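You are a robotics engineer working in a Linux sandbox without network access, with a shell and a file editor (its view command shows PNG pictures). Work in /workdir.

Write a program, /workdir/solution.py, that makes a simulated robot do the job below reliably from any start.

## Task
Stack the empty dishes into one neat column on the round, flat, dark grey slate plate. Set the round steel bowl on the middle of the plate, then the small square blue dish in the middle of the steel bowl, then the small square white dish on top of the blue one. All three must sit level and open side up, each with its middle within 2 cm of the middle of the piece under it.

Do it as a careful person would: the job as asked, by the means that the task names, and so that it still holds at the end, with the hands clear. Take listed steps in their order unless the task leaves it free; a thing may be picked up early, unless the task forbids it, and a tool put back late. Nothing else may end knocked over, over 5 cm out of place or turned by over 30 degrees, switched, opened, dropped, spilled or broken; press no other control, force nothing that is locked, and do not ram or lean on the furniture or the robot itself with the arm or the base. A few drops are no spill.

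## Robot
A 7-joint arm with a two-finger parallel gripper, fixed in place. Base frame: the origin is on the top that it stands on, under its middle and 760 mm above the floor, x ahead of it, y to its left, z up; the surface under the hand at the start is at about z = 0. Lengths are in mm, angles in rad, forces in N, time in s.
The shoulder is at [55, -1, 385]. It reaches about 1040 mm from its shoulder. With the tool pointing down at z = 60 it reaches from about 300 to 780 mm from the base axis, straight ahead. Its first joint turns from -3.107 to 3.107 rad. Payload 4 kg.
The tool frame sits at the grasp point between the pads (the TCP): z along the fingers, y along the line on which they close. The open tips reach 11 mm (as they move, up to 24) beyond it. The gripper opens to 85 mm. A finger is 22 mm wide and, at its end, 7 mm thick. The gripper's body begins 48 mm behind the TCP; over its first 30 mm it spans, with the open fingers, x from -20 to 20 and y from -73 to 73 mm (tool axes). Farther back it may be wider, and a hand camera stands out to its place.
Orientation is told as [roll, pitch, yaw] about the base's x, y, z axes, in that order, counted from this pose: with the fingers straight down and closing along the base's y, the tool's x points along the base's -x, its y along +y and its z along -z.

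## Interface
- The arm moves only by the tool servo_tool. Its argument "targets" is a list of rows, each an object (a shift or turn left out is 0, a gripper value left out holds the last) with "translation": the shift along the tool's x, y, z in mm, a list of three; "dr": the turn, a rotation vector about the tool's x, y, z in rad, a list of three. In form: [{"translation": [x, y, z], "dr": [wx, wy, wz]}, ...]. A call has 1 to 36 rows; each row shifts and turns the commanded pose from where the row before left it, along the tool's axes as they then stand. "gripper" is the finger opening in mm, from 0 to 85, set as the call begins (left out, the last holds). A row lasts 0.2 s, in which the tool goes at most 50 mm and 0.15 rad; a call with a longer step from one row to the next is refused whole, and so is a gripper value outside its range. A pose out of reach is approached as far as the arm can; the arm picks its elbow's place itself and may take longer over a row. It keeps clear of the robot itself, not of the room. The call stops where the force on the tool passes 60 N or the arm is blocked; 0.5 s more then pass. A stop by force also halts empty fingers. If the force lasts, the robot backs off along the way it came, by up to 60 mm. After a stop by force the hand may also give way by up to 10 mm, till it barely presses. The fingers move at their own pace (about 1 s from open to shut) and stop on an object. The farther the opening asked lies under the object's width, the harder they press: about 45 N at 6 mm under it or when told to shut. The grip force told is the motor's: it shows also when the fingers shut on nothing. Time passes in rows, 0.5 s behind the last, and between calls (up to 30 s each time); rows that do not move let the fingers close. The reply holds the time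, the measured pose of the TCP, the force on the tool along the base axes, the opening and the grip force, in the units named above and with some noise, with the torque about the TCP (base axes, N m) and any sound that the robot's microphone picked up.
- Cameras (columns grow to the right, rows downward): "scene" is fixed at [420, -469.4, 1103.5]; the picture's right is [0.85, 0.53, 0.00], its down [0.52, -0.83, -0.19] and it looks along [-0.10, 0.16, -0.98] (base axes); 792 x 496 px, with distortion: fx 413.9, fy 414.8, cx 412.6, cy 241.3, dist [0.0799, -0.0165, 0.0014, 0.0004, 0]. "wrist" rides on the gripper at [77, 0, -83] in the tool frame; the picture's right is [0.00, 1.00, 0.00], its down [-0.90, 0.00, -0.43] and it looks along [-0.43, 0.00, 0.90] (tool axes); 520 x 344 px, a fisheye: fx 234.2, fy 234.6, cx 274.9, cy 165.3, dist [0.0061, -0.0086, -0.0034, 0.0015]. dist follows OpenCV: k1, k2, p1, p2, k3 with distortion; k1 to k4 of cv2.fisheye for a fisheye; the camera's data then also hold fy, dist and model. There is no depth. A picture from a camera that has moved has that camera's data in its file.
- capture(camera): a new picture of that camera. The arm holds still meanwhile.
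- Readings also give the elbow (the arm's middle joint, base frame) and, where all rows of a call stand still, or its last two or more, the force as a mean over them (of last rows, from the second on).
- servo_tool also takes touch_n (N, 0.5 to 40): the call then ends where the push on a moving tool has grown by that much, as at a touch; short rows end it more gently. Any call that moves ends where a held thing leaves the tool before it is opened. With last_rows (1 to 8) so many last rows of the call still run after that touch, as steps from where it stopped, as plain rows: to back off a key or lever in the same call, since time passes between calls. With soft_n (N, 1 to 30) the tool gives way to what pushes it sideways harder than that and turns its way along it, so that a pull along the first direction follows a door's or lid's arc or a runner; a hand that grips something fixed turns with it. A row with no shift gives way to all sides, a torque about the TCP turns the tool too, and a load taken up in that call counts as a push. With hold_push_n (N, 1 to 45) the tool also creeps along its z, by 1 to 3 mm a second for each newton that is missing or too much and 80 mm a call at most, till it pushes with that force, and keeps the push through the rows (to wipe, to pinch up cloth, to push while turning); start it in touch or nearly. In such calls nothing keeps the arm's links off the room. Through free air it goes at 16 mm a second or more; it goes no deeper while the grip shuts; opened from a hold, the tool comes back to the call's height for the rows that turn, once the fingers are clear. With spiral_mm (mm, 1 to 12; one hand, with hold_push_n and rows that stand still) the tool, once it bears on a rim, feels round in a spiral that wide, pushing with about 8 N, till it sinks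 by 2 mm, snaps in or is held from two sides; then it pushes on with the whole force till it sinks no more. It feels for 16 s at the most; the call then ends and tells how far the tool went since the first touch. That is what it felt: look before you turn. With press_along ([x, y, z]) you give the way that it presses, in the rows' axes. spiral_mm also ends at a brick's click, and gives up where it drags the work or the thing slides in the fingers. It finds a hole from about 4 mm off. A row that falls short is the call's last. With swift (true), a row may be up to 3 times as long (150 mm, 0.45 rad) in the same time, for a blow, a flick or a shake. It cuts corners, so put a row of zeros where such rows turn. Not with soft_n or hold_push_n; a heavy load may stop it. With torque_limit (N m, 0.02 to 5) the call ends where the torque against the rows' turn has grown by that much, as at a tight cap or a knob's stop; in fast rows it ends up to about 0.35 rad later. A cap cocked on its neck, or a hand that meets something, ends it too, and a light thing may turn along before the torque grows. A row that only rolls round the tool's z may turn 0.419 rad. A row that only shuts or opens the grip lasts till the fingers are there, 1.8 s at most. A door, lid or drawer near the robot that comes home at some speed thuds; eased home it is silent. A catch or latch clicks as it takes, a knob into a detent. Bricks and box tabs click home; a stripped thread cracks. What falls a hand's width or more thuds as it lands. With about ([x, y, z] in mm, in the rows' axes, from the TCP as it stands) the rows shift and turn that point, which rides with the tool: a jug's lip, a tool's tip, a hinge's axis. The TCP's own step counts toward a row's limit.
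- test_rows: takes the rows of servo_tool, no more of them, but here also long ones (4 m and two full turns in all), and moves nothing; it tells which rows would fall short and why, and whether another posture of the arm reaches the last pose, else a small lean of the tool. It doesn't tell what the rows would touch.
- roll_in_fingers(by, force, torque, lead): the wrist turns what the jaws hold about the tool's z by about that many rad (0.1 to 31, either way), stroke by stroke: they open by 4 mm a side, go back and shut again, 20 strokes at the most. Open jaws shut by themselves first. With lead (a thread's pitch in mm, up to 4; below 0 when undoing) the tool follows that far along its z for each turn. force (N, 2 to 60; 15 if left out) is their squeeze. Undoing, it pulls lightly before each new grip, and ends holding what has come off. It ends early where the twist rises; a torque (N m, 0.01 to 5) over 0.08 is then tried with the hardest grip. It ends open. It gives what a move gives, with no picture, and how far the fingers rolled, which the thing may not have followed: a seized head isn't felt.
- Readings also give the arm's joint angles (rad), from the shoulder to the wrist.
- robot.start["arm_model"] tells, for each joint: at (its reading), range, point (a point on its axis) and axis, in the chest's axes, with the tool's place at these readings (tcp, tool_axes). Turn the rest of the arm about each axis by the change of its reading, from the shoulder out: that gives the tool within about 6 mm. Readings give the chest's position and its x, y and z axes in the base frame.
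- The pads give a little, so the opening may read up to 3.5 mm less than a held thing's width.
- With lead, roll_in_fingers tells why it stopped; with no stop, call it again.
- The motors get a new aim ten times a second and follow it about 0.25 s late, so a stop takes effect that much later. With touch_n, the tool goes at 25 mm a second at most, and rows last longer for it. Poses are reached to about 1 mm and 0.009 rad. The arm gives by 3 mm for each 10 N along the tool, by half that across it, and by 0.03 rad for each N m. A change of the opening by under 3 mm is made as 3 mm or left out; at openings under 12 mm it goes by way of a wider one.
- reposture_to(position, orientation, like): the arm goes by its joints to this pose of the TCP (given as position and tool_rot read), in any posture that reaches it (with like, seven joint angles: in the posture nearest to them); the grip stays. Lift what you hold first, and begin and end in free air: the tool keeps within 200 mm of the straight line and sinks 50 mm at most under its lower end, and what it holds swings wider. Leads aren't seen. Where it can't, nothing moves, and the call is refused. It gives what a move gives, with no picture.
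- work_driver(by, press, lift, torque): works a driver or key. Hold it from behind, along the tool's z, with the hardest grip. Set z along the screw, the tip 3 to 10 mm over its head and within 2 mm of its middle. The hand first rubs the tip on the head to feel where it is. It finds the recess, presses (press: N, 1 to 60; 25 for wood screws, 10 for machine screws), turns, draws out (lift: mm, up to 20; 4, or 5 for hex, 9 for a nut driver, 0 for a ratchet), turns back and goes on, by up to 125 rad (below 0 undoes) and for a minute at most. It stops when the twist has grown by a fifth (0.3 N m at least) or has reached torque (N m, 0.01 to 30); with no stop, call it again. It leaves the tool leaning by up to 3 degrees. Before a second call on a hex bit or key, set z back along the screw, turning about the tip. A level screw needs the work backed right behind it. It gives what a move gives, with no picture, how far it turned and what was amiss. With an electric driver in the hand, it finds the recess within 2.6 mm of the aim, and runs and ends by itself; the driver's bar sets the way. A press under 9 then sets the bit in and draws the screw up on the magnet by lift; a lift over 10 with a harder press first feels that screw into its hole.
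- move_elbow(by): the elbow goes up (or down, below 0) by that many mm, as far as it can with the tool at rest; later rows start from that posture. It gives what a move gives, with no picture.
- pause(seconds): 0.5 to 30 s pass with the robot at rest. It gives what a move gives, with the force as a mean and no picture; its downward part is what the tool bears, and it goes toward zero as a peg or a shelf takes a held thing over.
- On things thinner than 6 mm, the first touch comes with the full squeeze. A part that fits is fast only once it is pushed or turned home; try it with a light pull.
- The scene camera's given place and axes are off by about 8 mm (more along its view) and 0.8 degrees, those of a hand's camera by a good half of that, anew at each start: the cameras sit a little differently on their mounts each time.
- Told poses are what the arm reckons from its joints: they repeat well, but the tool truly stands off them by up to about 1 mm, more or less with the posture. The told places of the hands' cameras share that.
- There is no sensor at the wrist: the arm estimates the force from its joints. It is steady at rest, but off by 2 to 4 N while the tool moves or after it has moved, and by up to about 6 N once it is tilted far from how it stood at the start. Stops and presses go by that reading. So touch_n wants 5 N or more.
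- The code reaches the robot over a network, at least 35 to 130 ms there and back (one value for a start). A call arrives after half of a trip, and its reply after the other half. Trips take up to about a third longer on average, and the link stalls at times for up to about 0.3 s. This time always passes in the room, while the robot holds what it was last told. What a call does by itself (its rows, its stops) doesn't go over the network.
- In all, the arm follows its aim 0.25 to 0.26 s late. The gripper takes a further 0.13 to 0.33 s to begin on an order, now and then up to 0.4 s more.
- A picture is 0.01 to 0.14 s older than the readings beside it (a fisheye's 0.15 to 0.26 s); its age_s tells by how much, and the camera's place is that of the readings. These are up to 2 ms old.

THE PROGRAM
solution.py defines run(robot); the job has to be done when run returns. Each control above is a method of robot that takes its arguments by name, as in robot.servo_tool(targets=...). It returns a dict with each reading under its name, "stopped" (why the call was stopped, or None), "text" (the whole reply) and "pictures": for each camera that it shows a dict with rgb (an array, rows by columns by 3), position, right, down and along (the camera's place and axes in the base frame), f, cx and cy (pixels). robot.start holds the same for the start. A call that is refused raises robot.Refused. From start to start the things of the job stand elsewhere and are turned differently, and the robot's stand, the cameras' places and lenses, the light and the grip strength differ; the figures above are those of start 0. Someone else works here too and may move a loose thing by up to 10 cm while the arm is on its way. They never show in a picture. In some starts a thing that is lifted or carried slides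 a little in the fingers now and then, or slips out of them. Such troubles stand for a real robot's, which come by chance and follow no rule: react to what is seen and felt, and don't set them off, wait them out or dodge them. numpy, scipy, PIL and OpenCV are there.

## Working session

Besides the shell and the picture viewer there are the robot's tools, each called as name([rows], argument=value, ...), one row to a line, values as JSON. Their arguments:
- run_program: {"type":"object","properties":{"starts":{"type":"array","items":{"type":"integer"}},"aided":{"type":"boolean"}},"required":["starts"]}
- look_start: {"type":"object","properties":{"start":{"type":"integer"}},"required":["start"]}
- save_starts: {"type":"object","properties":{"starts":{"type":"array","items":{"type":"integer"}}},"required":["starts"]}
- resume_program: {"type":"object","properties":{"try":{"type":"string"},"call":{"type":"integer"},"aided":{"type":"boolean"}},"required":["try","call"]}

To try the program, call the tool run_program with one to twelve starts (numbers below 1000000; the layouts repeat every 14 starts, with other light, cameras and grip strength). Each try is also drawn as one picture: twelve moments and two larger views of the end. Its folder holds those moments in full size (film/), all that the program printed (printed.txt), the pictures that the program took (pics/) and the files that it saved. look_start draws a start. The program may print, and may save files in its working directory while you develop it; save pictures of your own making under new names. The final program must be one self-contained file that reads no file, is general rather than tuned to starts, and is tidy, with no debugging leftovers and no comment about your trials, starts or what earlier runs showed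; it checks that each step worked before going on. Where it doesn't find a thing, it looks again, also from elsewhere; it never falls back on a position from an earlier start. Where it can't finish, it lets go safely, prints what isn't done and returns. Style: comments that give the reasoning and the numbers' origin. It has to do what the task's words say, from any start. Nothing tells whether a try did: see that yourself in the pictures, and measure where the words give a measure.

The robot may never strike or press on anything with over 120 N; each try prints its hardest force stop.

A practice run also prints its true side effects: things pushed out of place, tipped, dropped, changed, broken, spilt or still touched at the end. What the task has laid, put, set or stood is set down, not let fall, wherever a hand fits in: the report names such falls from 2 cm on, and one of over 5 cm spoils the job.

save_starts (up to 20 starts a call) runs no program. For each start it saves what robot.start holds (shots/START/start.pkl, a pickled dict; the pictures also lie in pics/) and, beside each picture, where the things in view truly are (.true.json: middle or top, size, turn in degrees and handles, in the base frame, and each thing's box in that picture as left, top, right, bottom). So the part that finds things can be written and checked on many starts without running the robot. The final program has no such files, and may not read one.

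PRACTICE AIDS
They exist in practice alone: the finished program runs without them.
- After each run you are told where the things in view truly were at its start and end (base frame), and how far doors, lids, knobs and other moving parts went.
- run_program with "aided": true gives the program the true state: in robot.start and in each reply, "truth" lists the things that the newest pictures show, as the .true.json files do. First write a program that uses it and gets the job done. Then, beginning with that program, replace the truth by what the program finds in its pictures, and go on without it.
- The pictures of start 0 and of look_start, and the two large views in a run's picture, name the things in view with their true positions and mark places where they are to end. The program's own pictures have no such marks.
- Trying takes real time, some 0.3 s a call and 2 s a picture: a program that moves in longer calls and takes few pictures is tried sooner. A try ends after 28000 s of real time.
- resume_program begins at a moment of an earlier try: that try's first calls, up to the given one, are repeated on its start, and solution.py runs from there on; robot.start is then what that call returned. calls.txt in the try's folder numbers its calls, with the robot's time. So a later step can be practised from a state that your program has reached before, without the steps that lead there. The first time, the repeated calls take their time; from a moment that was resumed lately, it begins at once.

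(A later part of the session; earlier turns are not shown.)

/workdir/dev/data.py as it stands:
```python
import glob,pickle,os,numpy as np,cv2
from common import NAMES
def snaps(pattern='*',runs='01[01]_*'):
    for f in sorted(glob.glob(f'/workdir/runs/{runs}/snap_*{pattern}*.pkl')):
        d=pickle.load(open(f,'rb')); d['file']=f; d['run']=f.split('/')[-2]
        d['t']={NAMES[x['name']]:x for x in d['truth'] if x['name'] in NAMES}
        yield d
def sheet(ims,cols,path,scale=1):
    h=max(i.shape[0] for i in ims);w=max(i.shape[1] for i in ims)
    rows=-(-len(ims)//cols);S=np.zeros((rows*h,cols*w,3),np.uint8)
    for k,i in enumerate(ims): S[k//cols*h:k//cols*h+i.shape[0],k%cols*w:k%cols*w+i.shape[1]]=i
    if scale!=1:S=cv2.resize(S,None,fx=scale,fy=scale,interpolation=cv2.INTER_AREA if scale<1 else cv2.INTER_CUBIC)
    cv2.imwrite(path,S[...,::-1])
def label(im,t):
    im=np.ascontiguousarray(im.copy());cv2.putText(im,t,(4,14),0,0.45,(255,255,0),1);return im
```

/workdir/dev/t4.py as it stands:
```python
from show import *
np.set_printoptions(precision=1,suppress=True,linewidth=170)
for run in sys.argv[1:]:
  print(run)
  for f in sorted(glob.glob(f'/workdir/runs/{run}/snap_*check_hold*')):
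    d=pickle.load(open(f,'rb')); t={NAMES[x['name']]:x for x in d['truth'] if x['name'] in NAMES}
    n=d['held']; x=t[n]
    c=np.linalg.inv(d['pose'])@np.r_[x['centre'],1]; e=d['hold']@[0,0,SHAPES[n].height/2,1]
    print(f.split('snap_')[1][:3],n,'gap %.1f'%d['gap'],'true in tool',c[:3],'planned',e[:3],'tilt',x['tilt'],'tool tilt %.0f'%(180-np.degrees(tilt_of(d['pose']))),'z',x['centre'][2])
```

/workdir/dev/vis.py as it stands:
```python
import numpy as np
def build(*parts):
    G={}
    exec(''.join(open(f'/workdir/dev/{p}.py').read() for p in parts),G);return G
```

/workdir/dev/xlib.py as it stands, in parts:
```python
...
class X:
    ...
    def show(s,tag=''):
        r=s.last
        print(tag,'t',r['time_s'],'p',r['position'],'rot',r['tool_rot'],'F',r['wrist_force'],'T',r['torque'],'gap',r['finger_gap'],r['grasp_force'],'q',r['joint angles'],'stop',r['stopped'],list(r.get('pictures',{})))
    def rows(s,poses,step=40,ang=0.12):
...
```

run_program(starts=[201,202,204,205,206,207,209,210], aided=true)

```text
start 201: the program ran to its end; ended at 666 s after 299 calls; force stops 0; side effects: candle plate was pushed out of place; picture: runs/018_start201/film.png
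truly, at the start (base frame, mm): steel parts dish middle [662.0, 731.0, 21.0], turned -61.0 degrees; slate candle plate middle [340.0, 272.0, 3.0], turned 141.0 degrees; nozzle dish middle [199.0, 361.0, 7.0], turned -48.0 degrees; parts dish top [662.0, 731.0, 14.0], turned -61.0 degrees; pin dish middle [269.0, 124.0, 7.0], turned 109.0 degrees
truly, at the end (base frame, mm): steel parts dish middle [265.0, 193.0, 27.0], turned -24.0 degrees; slate candle plate middle [266.0, 193.0, 3.0], turned 145.0 degrees; nozzle dish middle [264.0, 192.0, 27.0], turned -76.0 degrees; parts dish top [265.0, 193.0, 20.0], turned -24.0 degrees; pin dish middle [241.0, 65.0, 7.0], turned 121.0 degrees; kitchen scale tare button middle [268.0, -20.0, 19.0], slid to -0.0 (shut 0.0, open 2.0); kitchen scale middle [368.0, -42.0, 9.0], turned -135.0 degrees; candle snuffer middle [247.0, -138.0, 15.0], turned 137.0 degrees; dial middle [559.0, 7.0, 48.0], turned to 0.0 degrees (shut 0.0, open 355.0); kitchen timer middle [559.0, 7.0, 17.0], turned -135.0 degrees; ultrasonic bath timer knob middle [514.0, -123.0, 32.0], turned to 0.0 degrees (shut 0.0, open 270.0); ultrasonic bath power button middle [475.0, -170.0, 26.0], slid to -0.0 (shut 0.0, open 2.0); tealight middle [141.0, -184.0, 11.0], turned -135.0 degrees; pocket lighter middle [633.0, 110.0, 7.0], turned -57.0 degrees; desk fan speed dial middle [314.0, -301.0, 47.0], turned to 0.0 degrees (shut 0.0, open 120.0); ultrasonic bath middle [606.0, -167.0, 90.0], turned -135.0 degrees
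truly, parts that move: kitchen scale tare button slides from 0 (shut) to 2 (open) mm: -0 at the start, -0 to -0 on the way, -0 at the end; dial turns from 0 (shut) to 355 (open) degrees: 0 at the start, 0 to 0 on the way, 0 at the end; ultrasonic bath timer knob turns from 0 (shut) to 270 (open) degrees: 0 at the start, 0 to 0 on the way, 0 at the end; ring box lid turns from 0 (shut) to 100 (open) degrees: -0 at the start, -0 to -0 on the way, -0 at the end; gas lever slides from 0 (shut) to 3 (open) mm: -0 at the start, -0 to -0 on the way, -0 at the end; spark wheel turns from 0 (shut) to 360 (open) degrees: 0 at the start, 0 to 0 on the way, 0 at the end; torch button slides from 0 (shut) to 2 (open) mm: -0 at the start, -0 to -0 on the way, -0 at the end; spark wheel turns from 0 (shut) to 360 (open) degrees: 0 at the start, 0 to 0 on the way, 0 at the end
Trouble: the arm fell short of a pose
Trouble: stopped in row 15: the held thing left the tool; the commanded pose is now the measured one
Trouble: the bowl does not sit in the fingers as planned
Trouble: stopped in row 12: the held thing left the tool; the commanded pose is now the measured one
Trouble: the plate is not where it was
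Trouble: stopped in row 15: the held thing left the tool; the commanded pose is now the measured one
Trouble: stopped in row 4: the held thing left the tool; the commanded pose is now the measured one
Trouble: no grip on the white is in reach
Trouble: the fingers met something on their way to the white
Trouble: the fingers met something on their way to the white
Trouble: the fingers met something on their way to the white
Trouble: the fingers met something on their way to the white
Trouble: the fingers met something on their way to the white
Trouble: the fingers met something on their way to the white
Trouble: the fingers met something on their way to the white
Trouble: the fingers met something on their way to the white
Not done: the white on the blue
END [('bowl', [265.0, 193.0, 27.0], 0), ('plate', [266.0, 193.0, 3.0], 0), ('blue', [264.0, 192.0, 27.0], 0), ('white', [241.0, 65.0, 7.0], 0)] cpu 291

start 202: the program ran to its end; ended at 173 s after 102 calls; force stops 0; side effects: none; picture: runs/018_start202/film.png
truly, at the start (base frame, mm): steel parts dish middle [934.0, -10.0, 21.0], turned -28.0 degrees; slate candle plate middle [595.0, 46.0, 3.0], turned 11.0 degrees; nozzle dish middle [370.0, -81.0, 7.0], turned 140.0 degrees; parts dish top [934.0, -10.0, 14.0], turned -28.0 degrees; pin dish middle [367.0, 69.0, 7.0], turned -39.0 degrees; dial middle [400.0, -390.0, 48.0], turned to 0.0 degrees (shut 0.0, open 355.0); kitchen timer middle [400.0, -390.0, 17.0], turned 180.0 degrees; pocket lighter middle [525.0, -370.0, 7.0], turned -102.0 degrees; bath lid middle [310.0, -547.0, 196.0], turned 180.0 degrees; kitchen scale middle [230.0, -290.0, 9.0], turned 180.0 degrees; ultrasonic bath timer knob middle [276.0, -451.0,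 32.0], turned to 0.0 degrees (shut 0.0, open 270.0); kitchen scale tare button middle [175.0, -204.0, 19.0], slid to -0.0 (shut 0.0, open 2.0); kraft notebook middle [646.0, -253.0, 4.0], turned 97.0 degrees; pocket lighter middle [630.0, -367.0, 7.0], turned -84.0 degrees; ultrasonic bath middle [310.0, -547.0, 90.0], turned 180.0 degrees; ultrasonic bath power button middle [215.0, -457.0, 26.0], slid to -0.0 (shut 0.0, open 2.0)
truly, at the end (base frame, mm): steel parts dish middle [595.0, 47.0, 27.0], turned 20.0 degrees; slate candle plate middle [595.0, 46.0, 3.0], turned 11.0 degrees; nozzle dish middle [595.0, 47.0, 27.0], turned -175.0 degrees; parts dish top [595.0, 47.0, 20.0], turned 20.0 degrees; pin dish middle [593.0, 51.0, 41.0], turned -83.0 degrees; kraft notebook middle [646.0, -253.0, 4.0], turned 97.0 degrees; gift voucher middle [778.0, -292.0, 1.0], its own corners [[782.0, -258.0, 2.0], [744.0, -275.0, 1.0], [767.0, -322.0, 1.0], [819.0, -313.0, 1.0]], 100% lying open; gift voucher middle [783.0, -289.0, 0.0], its own corners [[786.0, -255.0, 1.0], [747.0, -275.0, 1.0], [772.0, -320.0, 0.0], [828.0, -308.0, 1.0]], 100% lying open
truly, parts that move: dial turns from 0 (shut) to 355 (open) degrees: 0 at the start, 0 to 0 on the way, 0 at the end; ultrasonic bath timer knob turns from 0 (shut) to 270 (open) degrees: 0 at the start, 0 to 0 on the way, 0 at the end; kitchen scale tare button slides from 0 (shut) to 2 (open) mm: -0 at the start, -0 to -0 on the way, -0 at the end; ultrasonic bath power button slides from 0 (shut) to 2 (open) mm: -0 at the start, -0 to -0 on the way, -0 at the end; spark wheel turns from 0 (shut) to 360 (open) degrees: 0 at the start, 0 to 0 on the way, 0 at the end; torch button slides from 0 (shut) to 2 (open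) mm: -0 at the start, -0 to -0 on the way, -0 at the end; ring box lid turns from 0 (shut) to 100 (open) degrees: -0 at the start, -0 to -0 on the way, -0 at the end
Trouble: stopped in row 9: the held thing left the tool; the commanded pose is now the measured one
Done: bowl, blue dish and white dish are stacked on the plate.
END [('bowl', [595.0, 47.0, 27.0], 0), ('plate', [595.0, 46.0, 3.0], 0), ('blue', [595.0, 47.0, 27.0], 0), ('white', [593.0, 51.0, 41.0], 0)] cpu 55

start 204: the program ran to its end; ended at 169 s after 102 calls; force stops 0; side effects: none; picture: runs/018_start204/film.png
truly, at the start (base frame, mm): steel parts dish middle [644.0, -588.0, 21.0], turned 64.0 degrees; slate candle plate middle [432.0, -407.0, 3.0], turned -11.0 degrees; nozzle dish middle [135.0, -309.0, 7.0], turned 130.0 degrees; parts dish top [644.0, -588.0, 14.0], turned 64.0 degrees; pin dish middle [238.0, -185.0, 7.0], turned 22.0 degrees
truly, at the end (base frame, mm): steel parts dish middle [433.0, -408.0, 27.0], turned 33.0 degrees; slate candle plate middle [432.0, -407.0, 3.0], turned -11.0 degrees; nozzle dish middle [433.0, -407.0, 27.0], turned 145.0 degrees; parts dish top [433.0, -408.0, 20.0], turned 33.0 degrees; pin dish middle [433.0, -406.0, 41.0], turned 55.0 degrees; kraft notebook middle [278.0, -636.0, 4.0], turned 52.0 degrees; gift voucher middle [344.0, -756.0, 1.0], its own corners [[371.0, -735.0, 2.0], [332.0, -720.0, 1.0], [315.0, -769.0, 1.0], [358.0, -800.0, 1.0]], 100% lying open; pocket lighter middle [186.0, -704.0, 7.0], turned -129.0 degrees; pocket lighter middle [110.0, -633.0, 7.0], turned -147.0 degrees; spark wheel middle [129.0, -666.0, 7.0], turned to 0.0 degrees (shut 0.0, open 360.0)
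truly, parts that move: torch button slides from 0 (shut) to 2 (open) mm: -0 at the start, -0 to -0 on the way, -0 at the end; kitchen scale tare button slides from 0 (shut) to 2 (open) mm: -0 at the start, -0 to -0 on the way, -0 at the end; dial turns from 0 (shut) to 355 (open) degrees: 0 at the start, 0 to 0 on the way, 0 at the end; ultrasonic bath timer knob turns from 0 (shut) to 270 (open) degrees: 0 at the start, 0 to 0 on the way, 0 at the end; ultrasonic bath power button slides from 0 (shut) to 2 (open) mm: -0 at the start, -0 to -0 on the way, -0 at the end; spark wheel turns from 0 (shut) to 360 (open) degrees: 0 at the start, 0 to 0 on the way, 0 at the end
Trouble: stopped in row 9: the held thing left the tool; the commanded pose is now the measured one
Done: bowl, blue dish and white dish are stacked on the plate.
END [('bowl', [433.0, -408.0, 27.0], 0), ('plate', [432.0, -407.0, 3.0], 0), ('blue', [433.0, -407.0, 27.0], 0), ('white', [433.0, -406.0, 41.0], 0)] cpu 55

start 205: the program ran to its end; ended at 179 s after 100 calls; force stops 0; side effects: none; picture: runs/018_start205/film.png
truly, at the start (base frame, mm): steel parts dish middle [664.0, -613.0, 21.0], turned 147.0 degrees; slate candle plate middle [430.0, -399.0, 3.0], turned 17.0 degrees; nozzle dish middle [206.0, -260.0, 7.0], turned 166.0 degrees; parts dish top [664.0, -613.0, 14.0], turned 147.0 degrees; pin dish middle [280.0, -133.0, 7.0], turned -158.0 degrees; kraft notebook middle [278.0, -636.0, 4.0], turned 52.0 degrees; gift voucher middle [344.0, -756.0, 1.0], its own corners [[371.0, -735.0, 2.0], [332.0, -720.0, 1.0], [315.0, -769.0, 1.0], [358.0, -800.0, 1.0]], 100% lying open; gift voucher middle [349.0, -758.0, 0.0], its own corners [[375.0,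 -736.0, 1.0], [335.0, -722.0, 1.0], [320.0, -772.0, 0.0], [368.0, -803.0, 1.0]], 100% lying open
truly, at the end (base frame, mm): steel parts dish middle [434.0, -397.0, 27.0], turned -170.0 degrees; slate candle plate middle [430.0, -399.0, 3.0], turned 18.0 degrees; nozzle dish middle [434.0, -396.0, 27.0], turned -149.0 degrees; parts dish top [434.0, -397.0, 20.0], turned -170.0 degrees; pin dish middle [435.0, -395.0, 41.0], turned -149.0 degrees; kraft notebook middle [278.0, -636.0, 4.0], turned 52.0 degrees; gift voucher middle [344.0, -756.0, 1.0], its own corners [[371.0, -735.0, 2.0], [332.0, -720.0, 1.0], [315.0, -769.0, 1.0], [358.0, -800.0, 1.0]], 100% lying open; gift voucher middle [349.0, -758.0, 0.0], its own corners [[375.0, -736.0, 1.0], [335.0, -722.0, 1.0], [320.0, -772.0, 0.0], [368.0, -803.0, 1.0]], 100% lying open; pocket lighter middle [186.0, -704.0, 7.0], turned -129.0 degrees; pocket lighter middle [110.0, -633.0, 7.0], turned -147.0 degrees
truly, parts that move: torch button slides from 0 (shut) to 2 (open) mm: -0 at the start, -0 to -0 on the way, -0 at the end; ring box lid turns from 0 (shut) to 100 (open) degrees: -0 at the start, -0 to -0 on the way, -0 at the end; dial turns from 0 (shut) to 355 (open) degrees: 0 at the start, 0 to 0 on the way, 0 at the end; kitchen scale tare button slides from 0 (shut) to 2 (open) mm: -0 at the start, -0 to -0 on the way, -0 at the end; ultrasonic bath timer knob turns from 0 (shut) to 270 (open) degrees: 0 at the start, 0 to 0 on the way, 0 at the end
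Trouble: stopped in row 5: the held thing left the tool; the commanded pose is now the measured one
Done: bowl, blue dish and white dish are stacked on the plate.
END [('bowl', [434.0, -397.0, 27.0], 0), ('plate', [430.0, -399.0, 3.0], 0), ('blue', [434.0, -396.0, 27.0], 0), ('white', [435.0, -395.0, 41.0], 0)] cpu 64

start 206: the program ran to its end; ended at 238 s after 136 calls; force stops 0; side effects: candle plate was pushed out of place; picture: runs/018_start206/film.png
truly, at the start (base frame, mm): steel parts dish middle [671.0, 647.0, 21.0], turned 171.0 degrees; slate candle plate middle [317.0, 390.0, 3.0], turned 50.0 degrees; nozzle dish middle [284.0, 73.0, 7.0], turned 63.0 degrees; parts dish top [671.0, 647.0, 14.0], turned 171.0 degrees; pin dish middle [359.0, 242.0, 7.0], turned -42.0 degrees; dial middle [594.0, -28.0, 48.0], turned to 0.0 degrees (shut 0.0, open 355.0); kitchen timer middle [594.0, -28.0, 17.0], turned -135.0 degrees; pocket lighter middle [668.0, 75.0, 7.0], turned -57.0 degrees; kitchen scale middle [403.0, -78.0, 9.0], turned -135.0 degrees; kraft notebook middle [671.0, 243.0, 4.0], turned 142.0 degrees; pocket lighter middle [740.0, 151.0, 7.0], turned -39.0 degrees; kitchen scale tare button middle [303.0, -56.0, 19.0], slid to -0.0 (shut 0.0, open 2.0); bath lid middle [641.0, -203.0, 196.0], turned -135.0 degrees; ultrasonic bath timer knob middle [549.0, -159.0, 32.0], turned to 0.0 degrees (shut 0.0, open 270.0); ultrasonic bath middle [641.0, -203.0, 90.0], turned -135.0 degrees; ultrasonic bath power button middle [511.0, -206.0, 26.0], slid to -0.0 (shut 0.0, open 2.0)
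truly, at the end (base frame, mm): steel parts dish middle [243.0, 309.0, 27.0], turned -80.0 degrees; slate candle plate middle [245.0, 309.0, 3.0], turned 51.0 degrees; nozzle dish middle [243.0, 308.0, 27.0], turned 124.0 degrees; parts dish top [243.0, 309.0, 20.0], turned -80.0 degrees; pin dish middle [243.0, 306.0, 41.0], turned 34.0 degrees; kitchen scale tare button middle [303.0, -56.0, 19.0], slid to -0.0 (shut 0.0, open 2.0)
truly, parts that move: dial turns from 0 (shut) to 355 (open) degrees: 0 at the start, 0 to 0 on the way, 0 at the end; kitchen scale tare button slides from 0 (shut) to 2 (open) mm: -0 at the start, -0 to -0 on the way, -0 at the end; ultrasonic bath timer knob turns from 0 (shut) to 270 (open) degrees: 0 at the start, 0 to 0 on the way, 0 at the end; ultrasonic bath power button slides from 0 (shut) to 2 (open) mm: -0 at the start, -0 to -0 on the way, -0 at the end; ring box lid turns from 0 (shut) to 100 (open) degrees: -0 at the start, -0 to -0 on the way, -0 at the end; desk fan speed dial turns from 0 (shut) to 120 (open) degrees: 0 at the start, 0 to 0 on the way, 0 at the end
Trouble: the bowl does not sit in the fingers as planned
Trouble: the plate is not where it was
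Done: bowl, blue dish and white dish are stacked on the plate.
END [('bowl', [243.0, 309.0, 27.0], 0), ('plate', [245.0, 309.0, 3.0], 0), ('blue', [243.0, 308.0, 27.0], 0), ('white', [243.0, 306.0, 41.0], 0)] cpu 60

start 207: the program ran to its end; ended at 312 s after 199 calls; force stops 0; side effects: none; picture: runs/018_start207/film.png
truly, at the start (base frame, mm): steel parts dish middle [742.0, 690.0, 21.0], turned 87.0 degrees; slate candle plate middle [576.0, 525.0, 3.0], turned -79.0 degrees; nozzle dish middle [378.0, 386.0, 7.0], turned 160.0 degrees; parts dish top [742.0, 690.0, 14.0], turned 87.0 degrees; pin dish middle [211.0, 342.0, 7.0], turned 44.0 degrees; kraft notebook middle [636.0, 278.0, 4.0], turned 142.0 degrees; dial middle [559.0, 7.0, 48.0], turned to 0.0 degrees (shut 0.0, open 355.0); kitchen scale tare button middle [268.0, -20.0, 19.0], slid to -0.0 (shut 0.0, open 2.0); pocket lighter middle [633.0, 110.0, 7.0], turned -57.0 degrees; kitchen scale middle [368.0, -42.0, 9.0], turned -135.0 degrees; kitchen timer middle [559.0, 7.0, 17.0], turned -135.0 degrees; pocket lighter middle [704.0, 186.0, 7.0], turned -39.0 degrees; push pin middle [650.0, 30.0, 4.0], turned -135.0 degrees
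truly, at the end (base frame, mm): steel parts dish middle [738.0, 690.0, 21.0], turned 108.0 degrees; slate candle plate middle [576.0, 525.0, 3.0], turned -79.0 degrees; nozzle dish middle [378.0, 386.0, 7.0], turned 160.0 degrees; parts dish top [738.0, 690.0, 14.0], turned 108.0 degrees; pin dish middle [211.0, 342.0, 7.0], turned 44.0 degrees; torch button middle [876.0, 446.0, 93.0], slid to -0.0 (shut 0.0, open 2.0); torch tail cap middle [885.0, 437.0, 112.0], turned 135.0 degrees; pocket torch middle [885.0, 437.0, 52.0], turned 135.0 degrees; gift voucher middle [758.0, 349.0, 0.0], its own corners [[736.0, 376.0, 1.0], [722.0, 335.0, 1.0], [772.0, 320.0, 0.0], [803.0, 368.0, 1.0]], 100% lying open; gift voucher middle [756.0, 344.0, 1.0], its own corners [[735.0, 371.0, 2.0], [720.0, 333.0, 1.0], [769.0, 315.0, 1.0], [800.0, 358.0, 1.0]], 100% lying open; till receipt middle [847.0, 372.0, 0.0], its own corners [[810.0, 411.0, 0.0], [811.0, 351.0, 0.0], [878.0, 335.0, 0.0], [887.0, 391.0, 1.0]], 100% lying open; till receipt middle [833.0, 339.0, 1.0], its own corners [[833.0, 379.0, 3.0], [793.0, 334.0, 0.0], [840.0, 298.0, 0.0], [867.0, 345.0, 2.0]], 100% lying open; parking ticket middle [818.0, 326.0, 1.0], its own corners [[823.0, 359.0, 2.0], [783.0, 322.0, 1.0], [814.0, 294.0, 1.0], [852.0, 328.0, 2.0]], 100% lying open; kraft notebook middle [636.0, 278.0, 4.0], turned 142.0 degrees; ring box lid middle [896.0, 359.0, 16.0], turned to -0.0 degrees (shut 0.0, open 100.0); wrapped plaster middle [969.0, 488.0, 0.0], its own corners [[957.0, 534.0, 0.0], [953.0, 446.0, 0.0], [953.0, 446.0, 0.0], [984.0, 528.0, 1.0]], 100% lying open
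truly, parts that move: dial turns from 0 (shut) to 355 (open) degrees: 0 at the start, 0 to 0 on the way, 0 at the end; kitchen scale tare button slides from 0 (shut) to 2 (open) mm: -0 at the start, -0 to -0 on the way, -0 at the end; ring box lid turns from 0 (shut) to 100 (open) degrees: -0 at the start, -0 to -0 on the way, -0 at the end; spark wheel turns from 0 (shut) to 360 (open) degrees: 0 at the start, 0 to 0 on the way, 0 at the end; torch button slides from 0 (shut) to 2 (open) mm: -0 at the start, -0 to -0 on the way, -0 at the end; gas lever slides from 0 (shut) to 3 (open) mm: -0 at the start, -0 to -0 on the way, -0 at the end
Trouble: the arm fell short of a pose
Trouble: the arm fell short of a pose
Trouble: the arm fell short of a pose
Trouble: the plate is not where it was
Trouble: the plate is not where it was
Trouble: the plate is not where it was
Trouble: the arm fell short of a pose
Trouble: the arm fell short of a pose
Trouble: the plate is not where it was
Not done: the bowl on the plate, the blue on the bowl, the white on the blue
END [('bowl', [738.0, 690.0, 21.0], 0), ('plate', [576.0, 525.0, 3.0], 0), ('blue', [378.0, 386.0, 7.0], 0), ('white', [211.0, 342.0, 7.0], 0)] cpu 50

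start 209: the program ran to its end; ended at 323 s after 169 calls; force stops 0; side effects: none; picture: runs/018_start209/film.png
truly, at the start (base frame, mm): steel parts dish middle [258.0, -29.0, 21.0], turned 138.0 degrees; slate candle plate middle [488.0, -34.0, 3.0], turned -70.0 degrees; nozzle dish middle [698.0, 104.0, 7.0], turned -12.0 degrees; parts dish top [258.0, -29.0, 14.0], turned 138.0 degrees; pin dish middle [867.0, 6.0, 7.0], turned 59.0 degrees; kraft notebook middle [354.0, 253.0, 4.0], turned -83.0 degrees; pocket lighter middle [370.0, 367.0, 7.0], turned 96.0 degrees; pocket lighter middle [475.0, 370.0, 7.0], turned 78.0 degrees; gift voucher middle [222.0, 291.0, 1.0], its own corners [[218.0, 258.0, 2.0], [256.0, 274.0, 1.0], [233.0, 321.0, 1.0], [181.0, 312.0, 1.0]], 100% lying open; gift voucher middle [217.0, 289.0, 0.0], its own corners [[214.0, 255.0, 1.0], [253.0, 274.0, 1.0], [228.0, 320.0, 0.0], [172.0, 308.0, 1.0]], 100% lying open; dial middle [600.0, 390.0, 48.0], turned to 0.0 degrees (shut 0.0, open 355.0); parking ticket middle [191.0, 348.0, 1.0], its own corners [[164.0, 328.0, 2.0], [219.0, 327.0, 1.0], [217.0, 368.0, 1.0], [165.0, 371.0, 2.0]], 100% lying open; can cap middle [300.0, 435.0, 18.0], turned 0.0 degrees; kitchen timer middle [600.0, 390.0, 17.0], turned 0.0 degrees; till receipt middle [171.0, 350.0, 1.0], its own corners [[144.0, 321.0, 3.0], [203.0, 325.0, 0.0], [195.0, 384.0, 0.0], [143.0, 369.0, 2.0]], 100% lying open; push pin middle [520.0, 438.0, 4.0], turned 0.0 degrees
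truly, at the end (base frame, mm): steel parts dish middle [490.0, -36.0, 27.0], turned 115.0 degrees; slate candle plate middle [488.0, -34.0, 3.0], turned -70.0 degrees; nozzle dish middle [490.0, -37.0, 27.0], turned -12.0 degrees; parts dish top [490.0, -36.0, 20.0], turned 115.0 degrees; pin dish middle [492.0, -37.0, 41.0], turned 76.0 degrees; kraft notebook middle [354.0, 253.0, 4.0], turned -83.0 degrees; pocket lighter middle [475.0, 370.0, 7.0], turned 78.0 degrees; kitchen scale tare button middle [825.0, 204.0, 19.0], slid to -0.0 (shut 0.0, open 2.0)
truly, parts that move: dial turns from 0 (shut) to 355 (open) degrees: 0 at the start, 0 to 0 on the way, 0 at the end; kitchen scale tare button slides from 0 (shut) to 2 (open) mm: -0 at the start, -0 to -0 on the way, -0 at the end; ultrasonic bath timer knob turns from 0 (shut) to 270 (open) degrees: 0 at the start, 0 to 0 on the way, 0 at the end; ultrasonic bath power button slides from 0 (shut) to 2 (open) mm: -0 at the start, -0 to -0 on the way, -0 at the end; top desk drawer unit drawer slides from 0 (shut) to 455 (open) mm: 0 at the start, 0 to 0 on the way, 0 at the end
Trouble: the blue is not where it was
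Trouble: the blue is not where it was
Trouble: stopped in row 22: the held thing left the tool; the commanded pose is now the measured one
Trouble: the blue is not where it was
Done: bowl, blue dish and white dish are stacked on the plate.
END [('bowl', [490.0, -36.0, 27.0], 0), ('plate', [488.0, -34.0, 3.0], 0), ('blue', [490.0, -37.0, 27.0], 0), ('white', [492.0, -37.0, 41.0], 0)] cpu 117

start 210: the program ran to its end; ended at 221 s after 116 calls; force stops 0; side effects: none; picture: runs/018_start210/film.png
truly, at the start (base frame, mm): steel parts dish middle [600.0, -588.0, 21.0], turned 37.0 degrees; slate candle plate middle [354.0, -383.0, 3.0], turned 124.0 degrees; nozzle dish middle [115.0, -231.0, 7.0], turned 19.0 degrees; parts dish top [600.0, -588.0, 14.0], turned 37.0 degrees; pin dish middle [202.0, -93.0, 7.0], turned -125.0 degrees; dial middle [7.0, -559.0, 48.0], turned to 0.0 degrees (shut 0.0, open 355.0); kitchen timer middle [7.0, -559.0, 17.0], turned 135.0 degrees; bath lid middle [-168.0, -606.0, 196.0], turned 135.0 degrees; kitchen scale middle [-42.0, -368.0, 9.0], turned 135.0 degrees; ultrasonic bath timer knob middle [-123.0, -514.0, 32.0], turned to 0.0 degrees (shut 0.0, open 270.0); ultrasonic bath middle [-168.0, -606.0, 90.0], turned 135.0 degrees; pocket lighter middle [110.0, -633.0, 7.0], turned -147.0 degrees; ultrasonic bath power button middle [-171.0, -475.0, 26.0], slid to -0.0 (shut 0.0, open 2.0); kitchen scale tare button middle [-21.0, -268.0, 19.0], slid to -0.0 (shut 0.0, open 2.0); push pin middle [1.0, -678.0, 4.0], turned 135.0 degrees; push pin middle [55.0, -680.0, 4.0], turned 135.0 degrees
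truly, at the end (base frame, mm): steel parts dish middle [355.0, -381.0, 27.0], turned 84.0 degrees; slate candle plate middle [354.0, -383.0, 3.0], turned 124.0 degrees; nozzle dish middle [354.0, -380.0, 27.0], turned 144.0 degrees; parts dish top [355.0, -381.0, 20.0], turned 84.0 degrees; pin dish middle [354.0, -381.0, 41.0], turned 143.0 degrees; kraft notebook middle [278.0, -636.0, 4.0], turned 52.0 degrees; pocket lighter middle [110.0, -633.0, 7.0], turned -147.0 degrees; pocket lighter middle [186.0, -704.0, 7.0], turned -129.0 degrees; dial middle [7.0, -559.0, 48.0], turned to 0.0 degrees (shut 0.0, open 355.0); gift voucher middle [344.0, -756.0, 1.0], its own corners [[371.0, -735.0, 2.0], [332.0, -720.0, 1.0], [315.0, -769.0, 1.0], [358.0, -800.0, 1.0]], 100% lying open; gift voucher middle [349.0, -758.0, 0.0], its own corners [[375.0, -736.0, 1.0], [335.0, -722.0, 1.0], [320.0, -772.0, 0.0], [368.0, -803.0, 1.0]], 100% lying open; kitchen timer middle [7.0, -559.0, 17.0], turned 135.0 degrees; kitchen scale tare button middle [-21.0, -268.0, 19.0], slid to -0.0 (shut 0.0, open 2.0); kitchen scale middle [-42.0, -368.0, 9.0], turned 135.0 degrees
truly, parts that move: dial turns from 0 (shut) to 355 (open) degrees: 0 at the start, 0 to 0 on the way, 0 at the end; ultrasonic bath timer knob turns from 0 (shut) to 270 (open) degrees: 0 at the start, 0 to 0 on the way, 0 at the end; ultrasonic bath power button slides from 0 (shut) to 2 (open) mm: -0 at the start, -0 to -0 on the way, -0 at the end; kitchen scale tare button slides from 0 (shut) to 2 (open) mm: -0 at the start, -0 to -0 on the way, -0 at the end; ring box lid turns from 0 (shut) to 100 (open) degrees: -0 at the start, -0 to -0 on the way, -0 at the end; desk fan speed dial turns from 0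 (shut) to 120 (open) degrees: 0 at the start, 0 to 0 on the way, 0 at the end; desk fan vanes turns from 0 (shut) to 180 (open) degrees: 0 at the start, 0 to 0 on the way, 0 at the end
Trouble: stopped in row 9: the held thing left the tool; the commanded pose is now the measured one
Trouble: stopped in row 13: the held thing left the tool; the commanded pose is now the measured one
Done: bowl, blue dish and white dish are stacked on the plate.
END [('bowl', [355.0, -381.0, 27.0], 0), ('plate', [354.0, -383.0, 3.0], 0), ('blue', [354.0, -380.0, 27.0], 0), ('white', [354.0, -381.0, 41.0], 0)] cpu 73
```

```bash
cd /workdir/runs; sed -n 1,60p 018_start206/log.txt | grep -n "" | sed -n 6,24p | cut -c1-420 | sed 's/grasp_force[^|]*|//; s/time_s: //; s/wrist_force/F/; s/mean force[^|]*|//'; echo; sed -n 8,26p 018_start207/log.txt | cut -c1-520 | sed 's/grasp_force[^|]*|//; s/time_s: //; s/wrist_force/F/; s/mean force[^|]*|//'
```

```text
6:#4 travel 13 {'gripper': 38.0} | 28.2 | position: [623.2, 532.0, 141.2] | tool_rot: [-0.369, 0.007, 2.615] | F: [-1.4, 0.3, 0.1] |  finger_gap: 37.6 |  joint angles: [0.904, 1.173, 0.553, 0.878, -0.794, 0.908, -0.859]
7:#5 travel 4 {'gripper': 38.0} | 31.2 | position: [614.1, 550.1, 139.4] | tool_rot: [-0.366, -0.005, 2.615] | F: [-0.5, 0.2, -0.1] |  finger_gap: 37.6 |  joint angles: [0.922, 1.194, 0.555, 0.831, -0.787, 0.93, -0.908]
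8:#6 pick 6 {} | 34.9 | position: [624.8, 571.4, 79.4] | tool_rot: [-0.366, -0.005, 2.615] | F: [0.2, -0.4, -0.2] |  finger_gap: 37.6 |  joint angles: [0.895, 1.342, 0.546, 0.667, -0.787, 0.918, -0.967]
9:#7 pick 3 {} | 37.6 | position: [625.4, 571.1, 78.1] | tool_rot: [-0.365, 0.003, 2.623] | F: [0.3, -0.1, -0.4] |  finger_gap: 37.6 |  joint angles: [0.897, 1.344, 0.548, 0.665, -0.784, 0.916, -0.962]
10:#7 pick 15 {'touch_n': 8} | 41.1 | position: [633.8, 584.7, 37.8] | tool_rot: [-0.368, 0.005, 2.616] | F: [0.2, -0.6, -0.9] | finger_gap: 37.6 |  joint angles: [0.873, 1.459, 0.557, 0.508, -0.777, 0.923, -1.033]
11:#7 pick 1 {'gripper': 0} | 42.7 | position: [633.9, 584.6, 38.0] | tool_rot: [-0.368, 0.004, 2.615] | F: [1.1, 0.1, -0.7] |  finger_gap: 3.2 |  joint angles: [0.871, 1.461, 0.557, 0.503, -0.775, 0.929, -1.038]
12:#7 pick 4 {} | 44.0 | position: [633.4, 584.8, 55.6] | tool_rot: [-0.363, 0.005, 2.616] | F: [-1.0, -0.4, -4.6] |  finger_gap: 3.2 |  joint angles: [0.874, 1.435, 0.56, 0.506, -0.764, 0.955, -1.045]
13:#8 carry 24 {} | 50.1 | position: [355.9, 330.5, 65.3] | tool_rot: [-0.36, -0.002, -2.621] | F: [1.6, 1.1, 0.0] |  finger_gap: 2.8 |  joint angles: [0.518, 0.883, -0.103, 1.943, -0.778, 0.403, 0.668]
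14:>>Trouble: the bowl does not sit in the fingers as planned
15:#9 carry 23 {} | 56.4 | position: [637.0, 583.1, 67.3] | tool_rot: [-0.355, -0.014, 2.622] | F: [-1.6, -1.5, -0.2] |  finger_gap: 2.8 |  joint angles: [0.848, 1.44, 0.565, 0.445, -0.768, 1.018, -1.058]
16:#9 set_down 4 {} | 57.8 | position: [640.2, 582.9, 59.2] | tool_rot: [-0.364, -0.017, 2.613] | F: [-1.7, -4.3, 4.4] |  finger_gap: 2.4 |  joint angles: [0.841, 1.452, 0.557, 0.442, -0.773, 0.998, -1.056]
17:>>  #10 hold bowl true [679.0, 652.0, 22.0] tilt 1 err [-2.3 -5.5  7.2] yaw 0 tilt 3
18:#10 set_down 5 {} | 59.6 | position: [630.7, 582.8, 58.3] | tool_rot: [-0.421, -0.007, 2.622] | F: [1.9, -0.1, 0.2] |  finger_gap: 2.8 |  joint angles: [0.892, 1.375, 0.531, 0.677, -0.846, 0.833, -0.911]
19:#10 set_down 8 {'touch_n': 6} | 60.9 | position: [630.6, 582.4, 58.0] | tool_rot: [-0.421, -0.01, 2.621] | F: [1.2, -0.4, 1.6] | finger_gap: 2.8 |  joint angles: [0.888, 1.377, 0.527, 0.675, -0.845, 0.834, -0.911] | stopped in row 4: the force on the tool changed by as much as was asked; the commanded pose now lies on the row's line, as far along as the tool got
20:#10 set_down 8 {'touch_n': 6} | 62.1 | position: [630.8, 582.2, 58.1] | tool_rot: [-0.42, -0.014, 2.623] | F: [1.3, -0.2, 1.3] | finger_gap: 2.8 |  joint angles: [0.885, 1.375, 0.52, 0.675, -0.845, 0.834, -0.906] | stopped in row 3: the force on the tool changed by as much as was asked; the commanded pose now lies on the row's line, as far along as the tool got
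21:#10 put_back 8 {'touch_n': 6} | 63.3 | position: [630.7, 582.0, 58.2] | tool_rot: [-0.42, -0.014, 2.623] | F: [1.1, -0.3, 1.5] | finger_gap: 2.8 |  joint angles: [0.885, 1.375, 0.518, 0.675, -0.841, 0.834, -0.906] | stopped in row 3: the force on the tool changed by as much as was asked; the commanded pose now lies on the row's line, as far along as the tool got
22:#10 put_back 8 {'touch_n': 6} | 64.6 | position: [630.6, 582.0, 58.2] | tool_rot: [-0.42, -0.014, 2.623] | F: [1.2, -0.2, 1.7] | finger_gap: 2.8 |  joint angles: [0.885, 1.374, 0.517, 0.677, -0.84, 0.833, -0.906] | stopped in row 3: the force on the tool changed by as much as was asked; the commanded pose now lies on the row's line, as far along as the tool got
23:#10 let_go 1 {'gripper': 30.0} | 66.7 | position: [629.9, 581.6, 56.9] | tool_rot: [-0.422, -0.016, 2.623] | F: [-0.1, -0.1, 0.4] |  finger_gap: 30.0 |  joint angles: [0.885, 1.374, 0.513, 0.686, -0.841, 0.827, -0.901]
24:#10 let_go 8 {} | 68.8 | position: [608.9, 541.4, 157.9] | tool_rot: [-0.424, -0.014, 2.623] | F: [-0.9, 0.4, -1.3] |  finger_gap: 30.0 |  joint angles: [0.911, 1.108, 0.49, 0.979, -0.806, 0.827, -0.806]

#5 pick 8 {} | 25.0 | position: [757.8, 602.5, 79.7] | tool_rot: [-0.464, 0.649, 3.116] | F: [0.4, 0.0, 1.5] |  finger_gap: 38.5 |  joint angles: [0.824, 1.475, 0.436, 0.541, -0.614, 0.408, -0.347]
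#6 pick 3 {} | 27.7 | position: [757.9, 601.5, 80.1] | tool_rot: [-0.461, 0.642, 3.11] | F: [-0.1, -0.7, 0.9] |  finger_gap: 38.5 |  joint angles: [0.826, 1.477, 0.45, 0.529, -0.613, 0.424, -0.368]
#6 pick 15 {'touch_n': 8} | 31.4 | position: [752.5, 618.1, 38.5] | tool_rot: [-0.461, 0.642, 3.119] | F: [1.3, -0.1, 1.6] | finger_gap: 38.5 |  joint angles: [0.826, 1.597, 0.508, 0.368, -0.593, 0.454, -0.469]
#6 pick 1 {'gripper': 0} | 33.0 | position: [752.4, 618.0, 38.6] | tool_rot: [-0.457, 0.643, 3.121] | F: [1.5, 1.7, 1.0] |  finger_gap: 4.7 |  joint angles: [0.826, 1.597, 0.511, 0.367, -0.59, 0.457, -0.473]
#6 pick 4 {} | 34.6 | position: [748.4, 614.2, 43.3] | tool_rot: [-0.45, 0.63, 3.122] | F: [1.3, 0.1, -2.7] |  finger_gap: 4.7 |  joint angles: [0.833, 1.566, 0.489, 0.422, -0.593, 0.45, -0.447]
>>Trouble: the arm fell short of a pose
#6 carry 4 {} | 36.1 | position: [752.0, 617.4, 68.4] | tool_rot: [-0.454, 0.644, 3.119] | F: [1.9, 0.3, -2.9] |  finger_gap: 4.7 |  joint angles: [0.838, 1.529, 0.492, 0.442, -0.586, 0.457, -0.447]
#6 set_down 4 {} | 37.5 | position: [750.2, 615.3, 46.0] | tool_rot: [-0.452, 0.639, 3.123] | F: [1.6, 0.8, -3.1] |  finger_gap: 4.7 |  joint angles: [0.833, 1.566, 0.49, 0.419, -0.586, 0.445, -0.452]
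#6 put_back 7 {'touch_n': 6} | 40.2 | position: [756.3, 621.8, 47.8] | tool_rot: [-0.474, 0.655, 3.108] | F: [0.5, 0.7, -2.8] | finger_gap: 4.7 |  joint angles: [0.824, 1.592, 0.506, 0.36, -0.579, 0.45, -0.483]
#6 put_back 8 {'touch_n': 6} | 42.2 | position: [752.9, 618.8, 38.5] | tool_rot: [-0.468, 0.646, 3.11] | F: [1.2, 0.8, 0.0] | finger_gap: 4.3 |  joint angles: [0.826, 1.597, 0.497, 0.375, -0.579, 0.442, -0.476] | stopped in row 7: the force on the tool changed by as much as was asked; the commanded pose now lies on the row's line, as far along as the tool got
#6 let_go 1 {'gripper': 30.0} | 44.3 | position: [754.1, 619.4, 39.5] | tool_rot: [-0.46, 0.639, 3.114] | F: [0.9, 0.1, 0.6] |  finger_gap: 29.9 |  joint angles: [0.819, 1.607, 0.511, 0.337, -0.574, 0.475, -0.497]
#6 let_go 9 {} | 46.7 | position: [693.7, 572.6, 118.7] | tool_rot: [-0.46, 0.639, 3.114] | F: [1.5, 1.0, -0.2] |  finger_gap: 29.9 |  joint angles: [0.857, 1.208, 0.239, 1.044, -0.593, 0.161, -0.182]
#6 travel 3 {'gripper': 38.0} | 48.3 | position: [691.8, 569.9, 116.5] | tool_rot: [-0.471, 0.651, 3.108] | F: [1.3, 1.0, -0.2] |  finger_gap: 38.2 |  joint angles: [0.845, 1.201, 0.204, 1.075, -0.588, 0.113, -0.161]
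#7 pick 7 {} | 52.0 | position: [756.8, 602.4, 80.7] | tool_rot: [-0.464, 0.642, 3.105] | F: [1.0, 0.1, 1.2] |  finger_gap: 38.2 |  joint angles: [0.826, 1.471, 0.433, 0.541, -0.588, 0.412, -0.379]
#8 pick 3 {} | 54.4 | position: [755.9, 603.3, 79.8] | tool_rot: [-0.464, 0.642, 3.105] | F: [1.0, 0.0, 1.3] |  finger_gap: 38.2 |  joint angles: [0.827, 1.473, 0.435, 0.539, -0.588, 0.412, -0.382]
#8 pick 15 {'touch_n': 8} | 58.0 | position: [750.6, 618.9, 38.6] | tool_rot: [-0.464, 0.642, 3.114] | F: [1.5, -0.8, 1.1] | finger_gap: 38.2 |  joint angles: [0.827, 1.592, 0.487, 0.386, -0.571, 0.44, -0.475]
#8 pick 1 {'gripper': 0} | 59.6 | position: [750.4, 618.9, 38.4] | tool_rot: [-0.461, 0.642, 3.114] | F: [1.5, 0.5, 1.4] |  finger_gap: 4.0 |  joint angles: [0.829, 1.592, 0.49, 0.382, -0.569, 0.443, -0.48]
#8 pick 4 {} | 60.9 | position: [746.8, 613.8, 39.5] | tool_rot: [-0.445, 0.632, 3.122] | F: [1.1, -0.1, -1.8] |  finger_gap: 4.0 |  joint angles: [0.836, 1.567, 0.478, 0.429, -0.567, 0.442, -0.463]
>>Trouble: the arm fell short of a pose
```

```bash
cd /workdir/dev; ls ../runs/018_start206 | sed -n 6,20p | tr '\n' ' '; python t4.py 018_start206 018_start207 | head -16; python show.py 018_start206:7,8,9 018_start207:7,8,9
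```

```text
printed.txt snap_001_look_down_on-calibrate.pkl snap_002_look_down_on-calibrate.pkl snap_003_look_down_on-calibrate.pkl snap_004_calibrate-step.pkl snap_005_pick-step.pkl snap_006_pick-step.pkl snap_007_pick-step.pkl snap_008_check_hold-new.pkl snap_009_check_hold-new.pkl snap_010_check_hold-new.pkl snap_011_pick-step.pkl snap_012_pick-step.pkl snap_013_check_hold-new.pkl snap_014_check_hold-new.pkl 018_start206
008 bowl gap 3.2 true in tool [ -3.6 -60.5  40.7] planned [ -0.9 -60.6  41.6] tilt 1 tool tilt 21 z 39.0
009 bowl gap 2.8 true in tool [  3.5 -58.9  65.2] planned [ -4.9 -60.4  41.1] tilt 6 tool tilt 21 z 25.0
010 bowl gap 2.4 true in tool [ -0.7 -60.8  63. ] planned [ -4.9 -60.4  41.1] tilt 1 tool tilt 21 z 22.0
013 bowl gap 5.2 true in tool [ -2.9 -61.8  39.1] planned [ -4.2 -60.9  40.9] tilt 2 tool tilt 23 z 41.0
014 bowl gap 5.2 true in tool [ -1.9 -61.   45.6] planned [ -3.9 -61.1  39.4] tilt 3 tool tilt 22 z 44.0
015 bowl gap 5.2 true in tool [ -2.1 -61.   46.2] planned [ -4.1 -60.4  41.5] tilt 1 tool tilt 21 z 33.0
021 bowl gap 2.8 true in tool [  0.9 -61.1  38.7] planned [  0.8 -60.6  39.7] tilt 1 tool tilt 21 z 39.0
022 bowl gap 2.8 true in tool [  0.8 -60.4  39.8] planned [ -0.5 -60.5  38.7] tilt 0 tool tilt 20 z 49.0
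023 bowl gap 2.8 true in tool [  0.7 -60.2  39.8] planned [ -1.4 -60.3  37.4] tilt 1 tool tilt 21 z 41.0
028 blue gap 4.0 true in tool [ 2.8 38.1 24.5] planned [ 1.9 38.5 24.4] tilt 0 tool tilt 20 z 25.0
029 blue gap 4.0 true in tool [ 5.8 37.5 32.8] planned [ 2.6 38.8 23.2] tilt 6 tool tilt 21 z 66.0
030 blue gap 4.0 true in tool [ 5.4 37.5 32.7] planned [ 5.5 38.5 26.6] tilt 6 tool tilt 20 z 37.0
034 white gap 4.0 true in tool [  1.6 -37.6  21.6] planned [ -0.  -37.5  21.7] tilt 0 tool tilt 0 z 25.0
035 white gap 4.0 true in tool [  1.9 -37.2  26. ] planned [  0.7 -37.5  20.4] tilt 2 tool tilt 1 z 72.0
036 white gap 4.0 true in tool [  1.8 -37.7  25.9] planned [  2.2 -37.5  23.5] tilt 2 tool tilt 2 z 55.0
```

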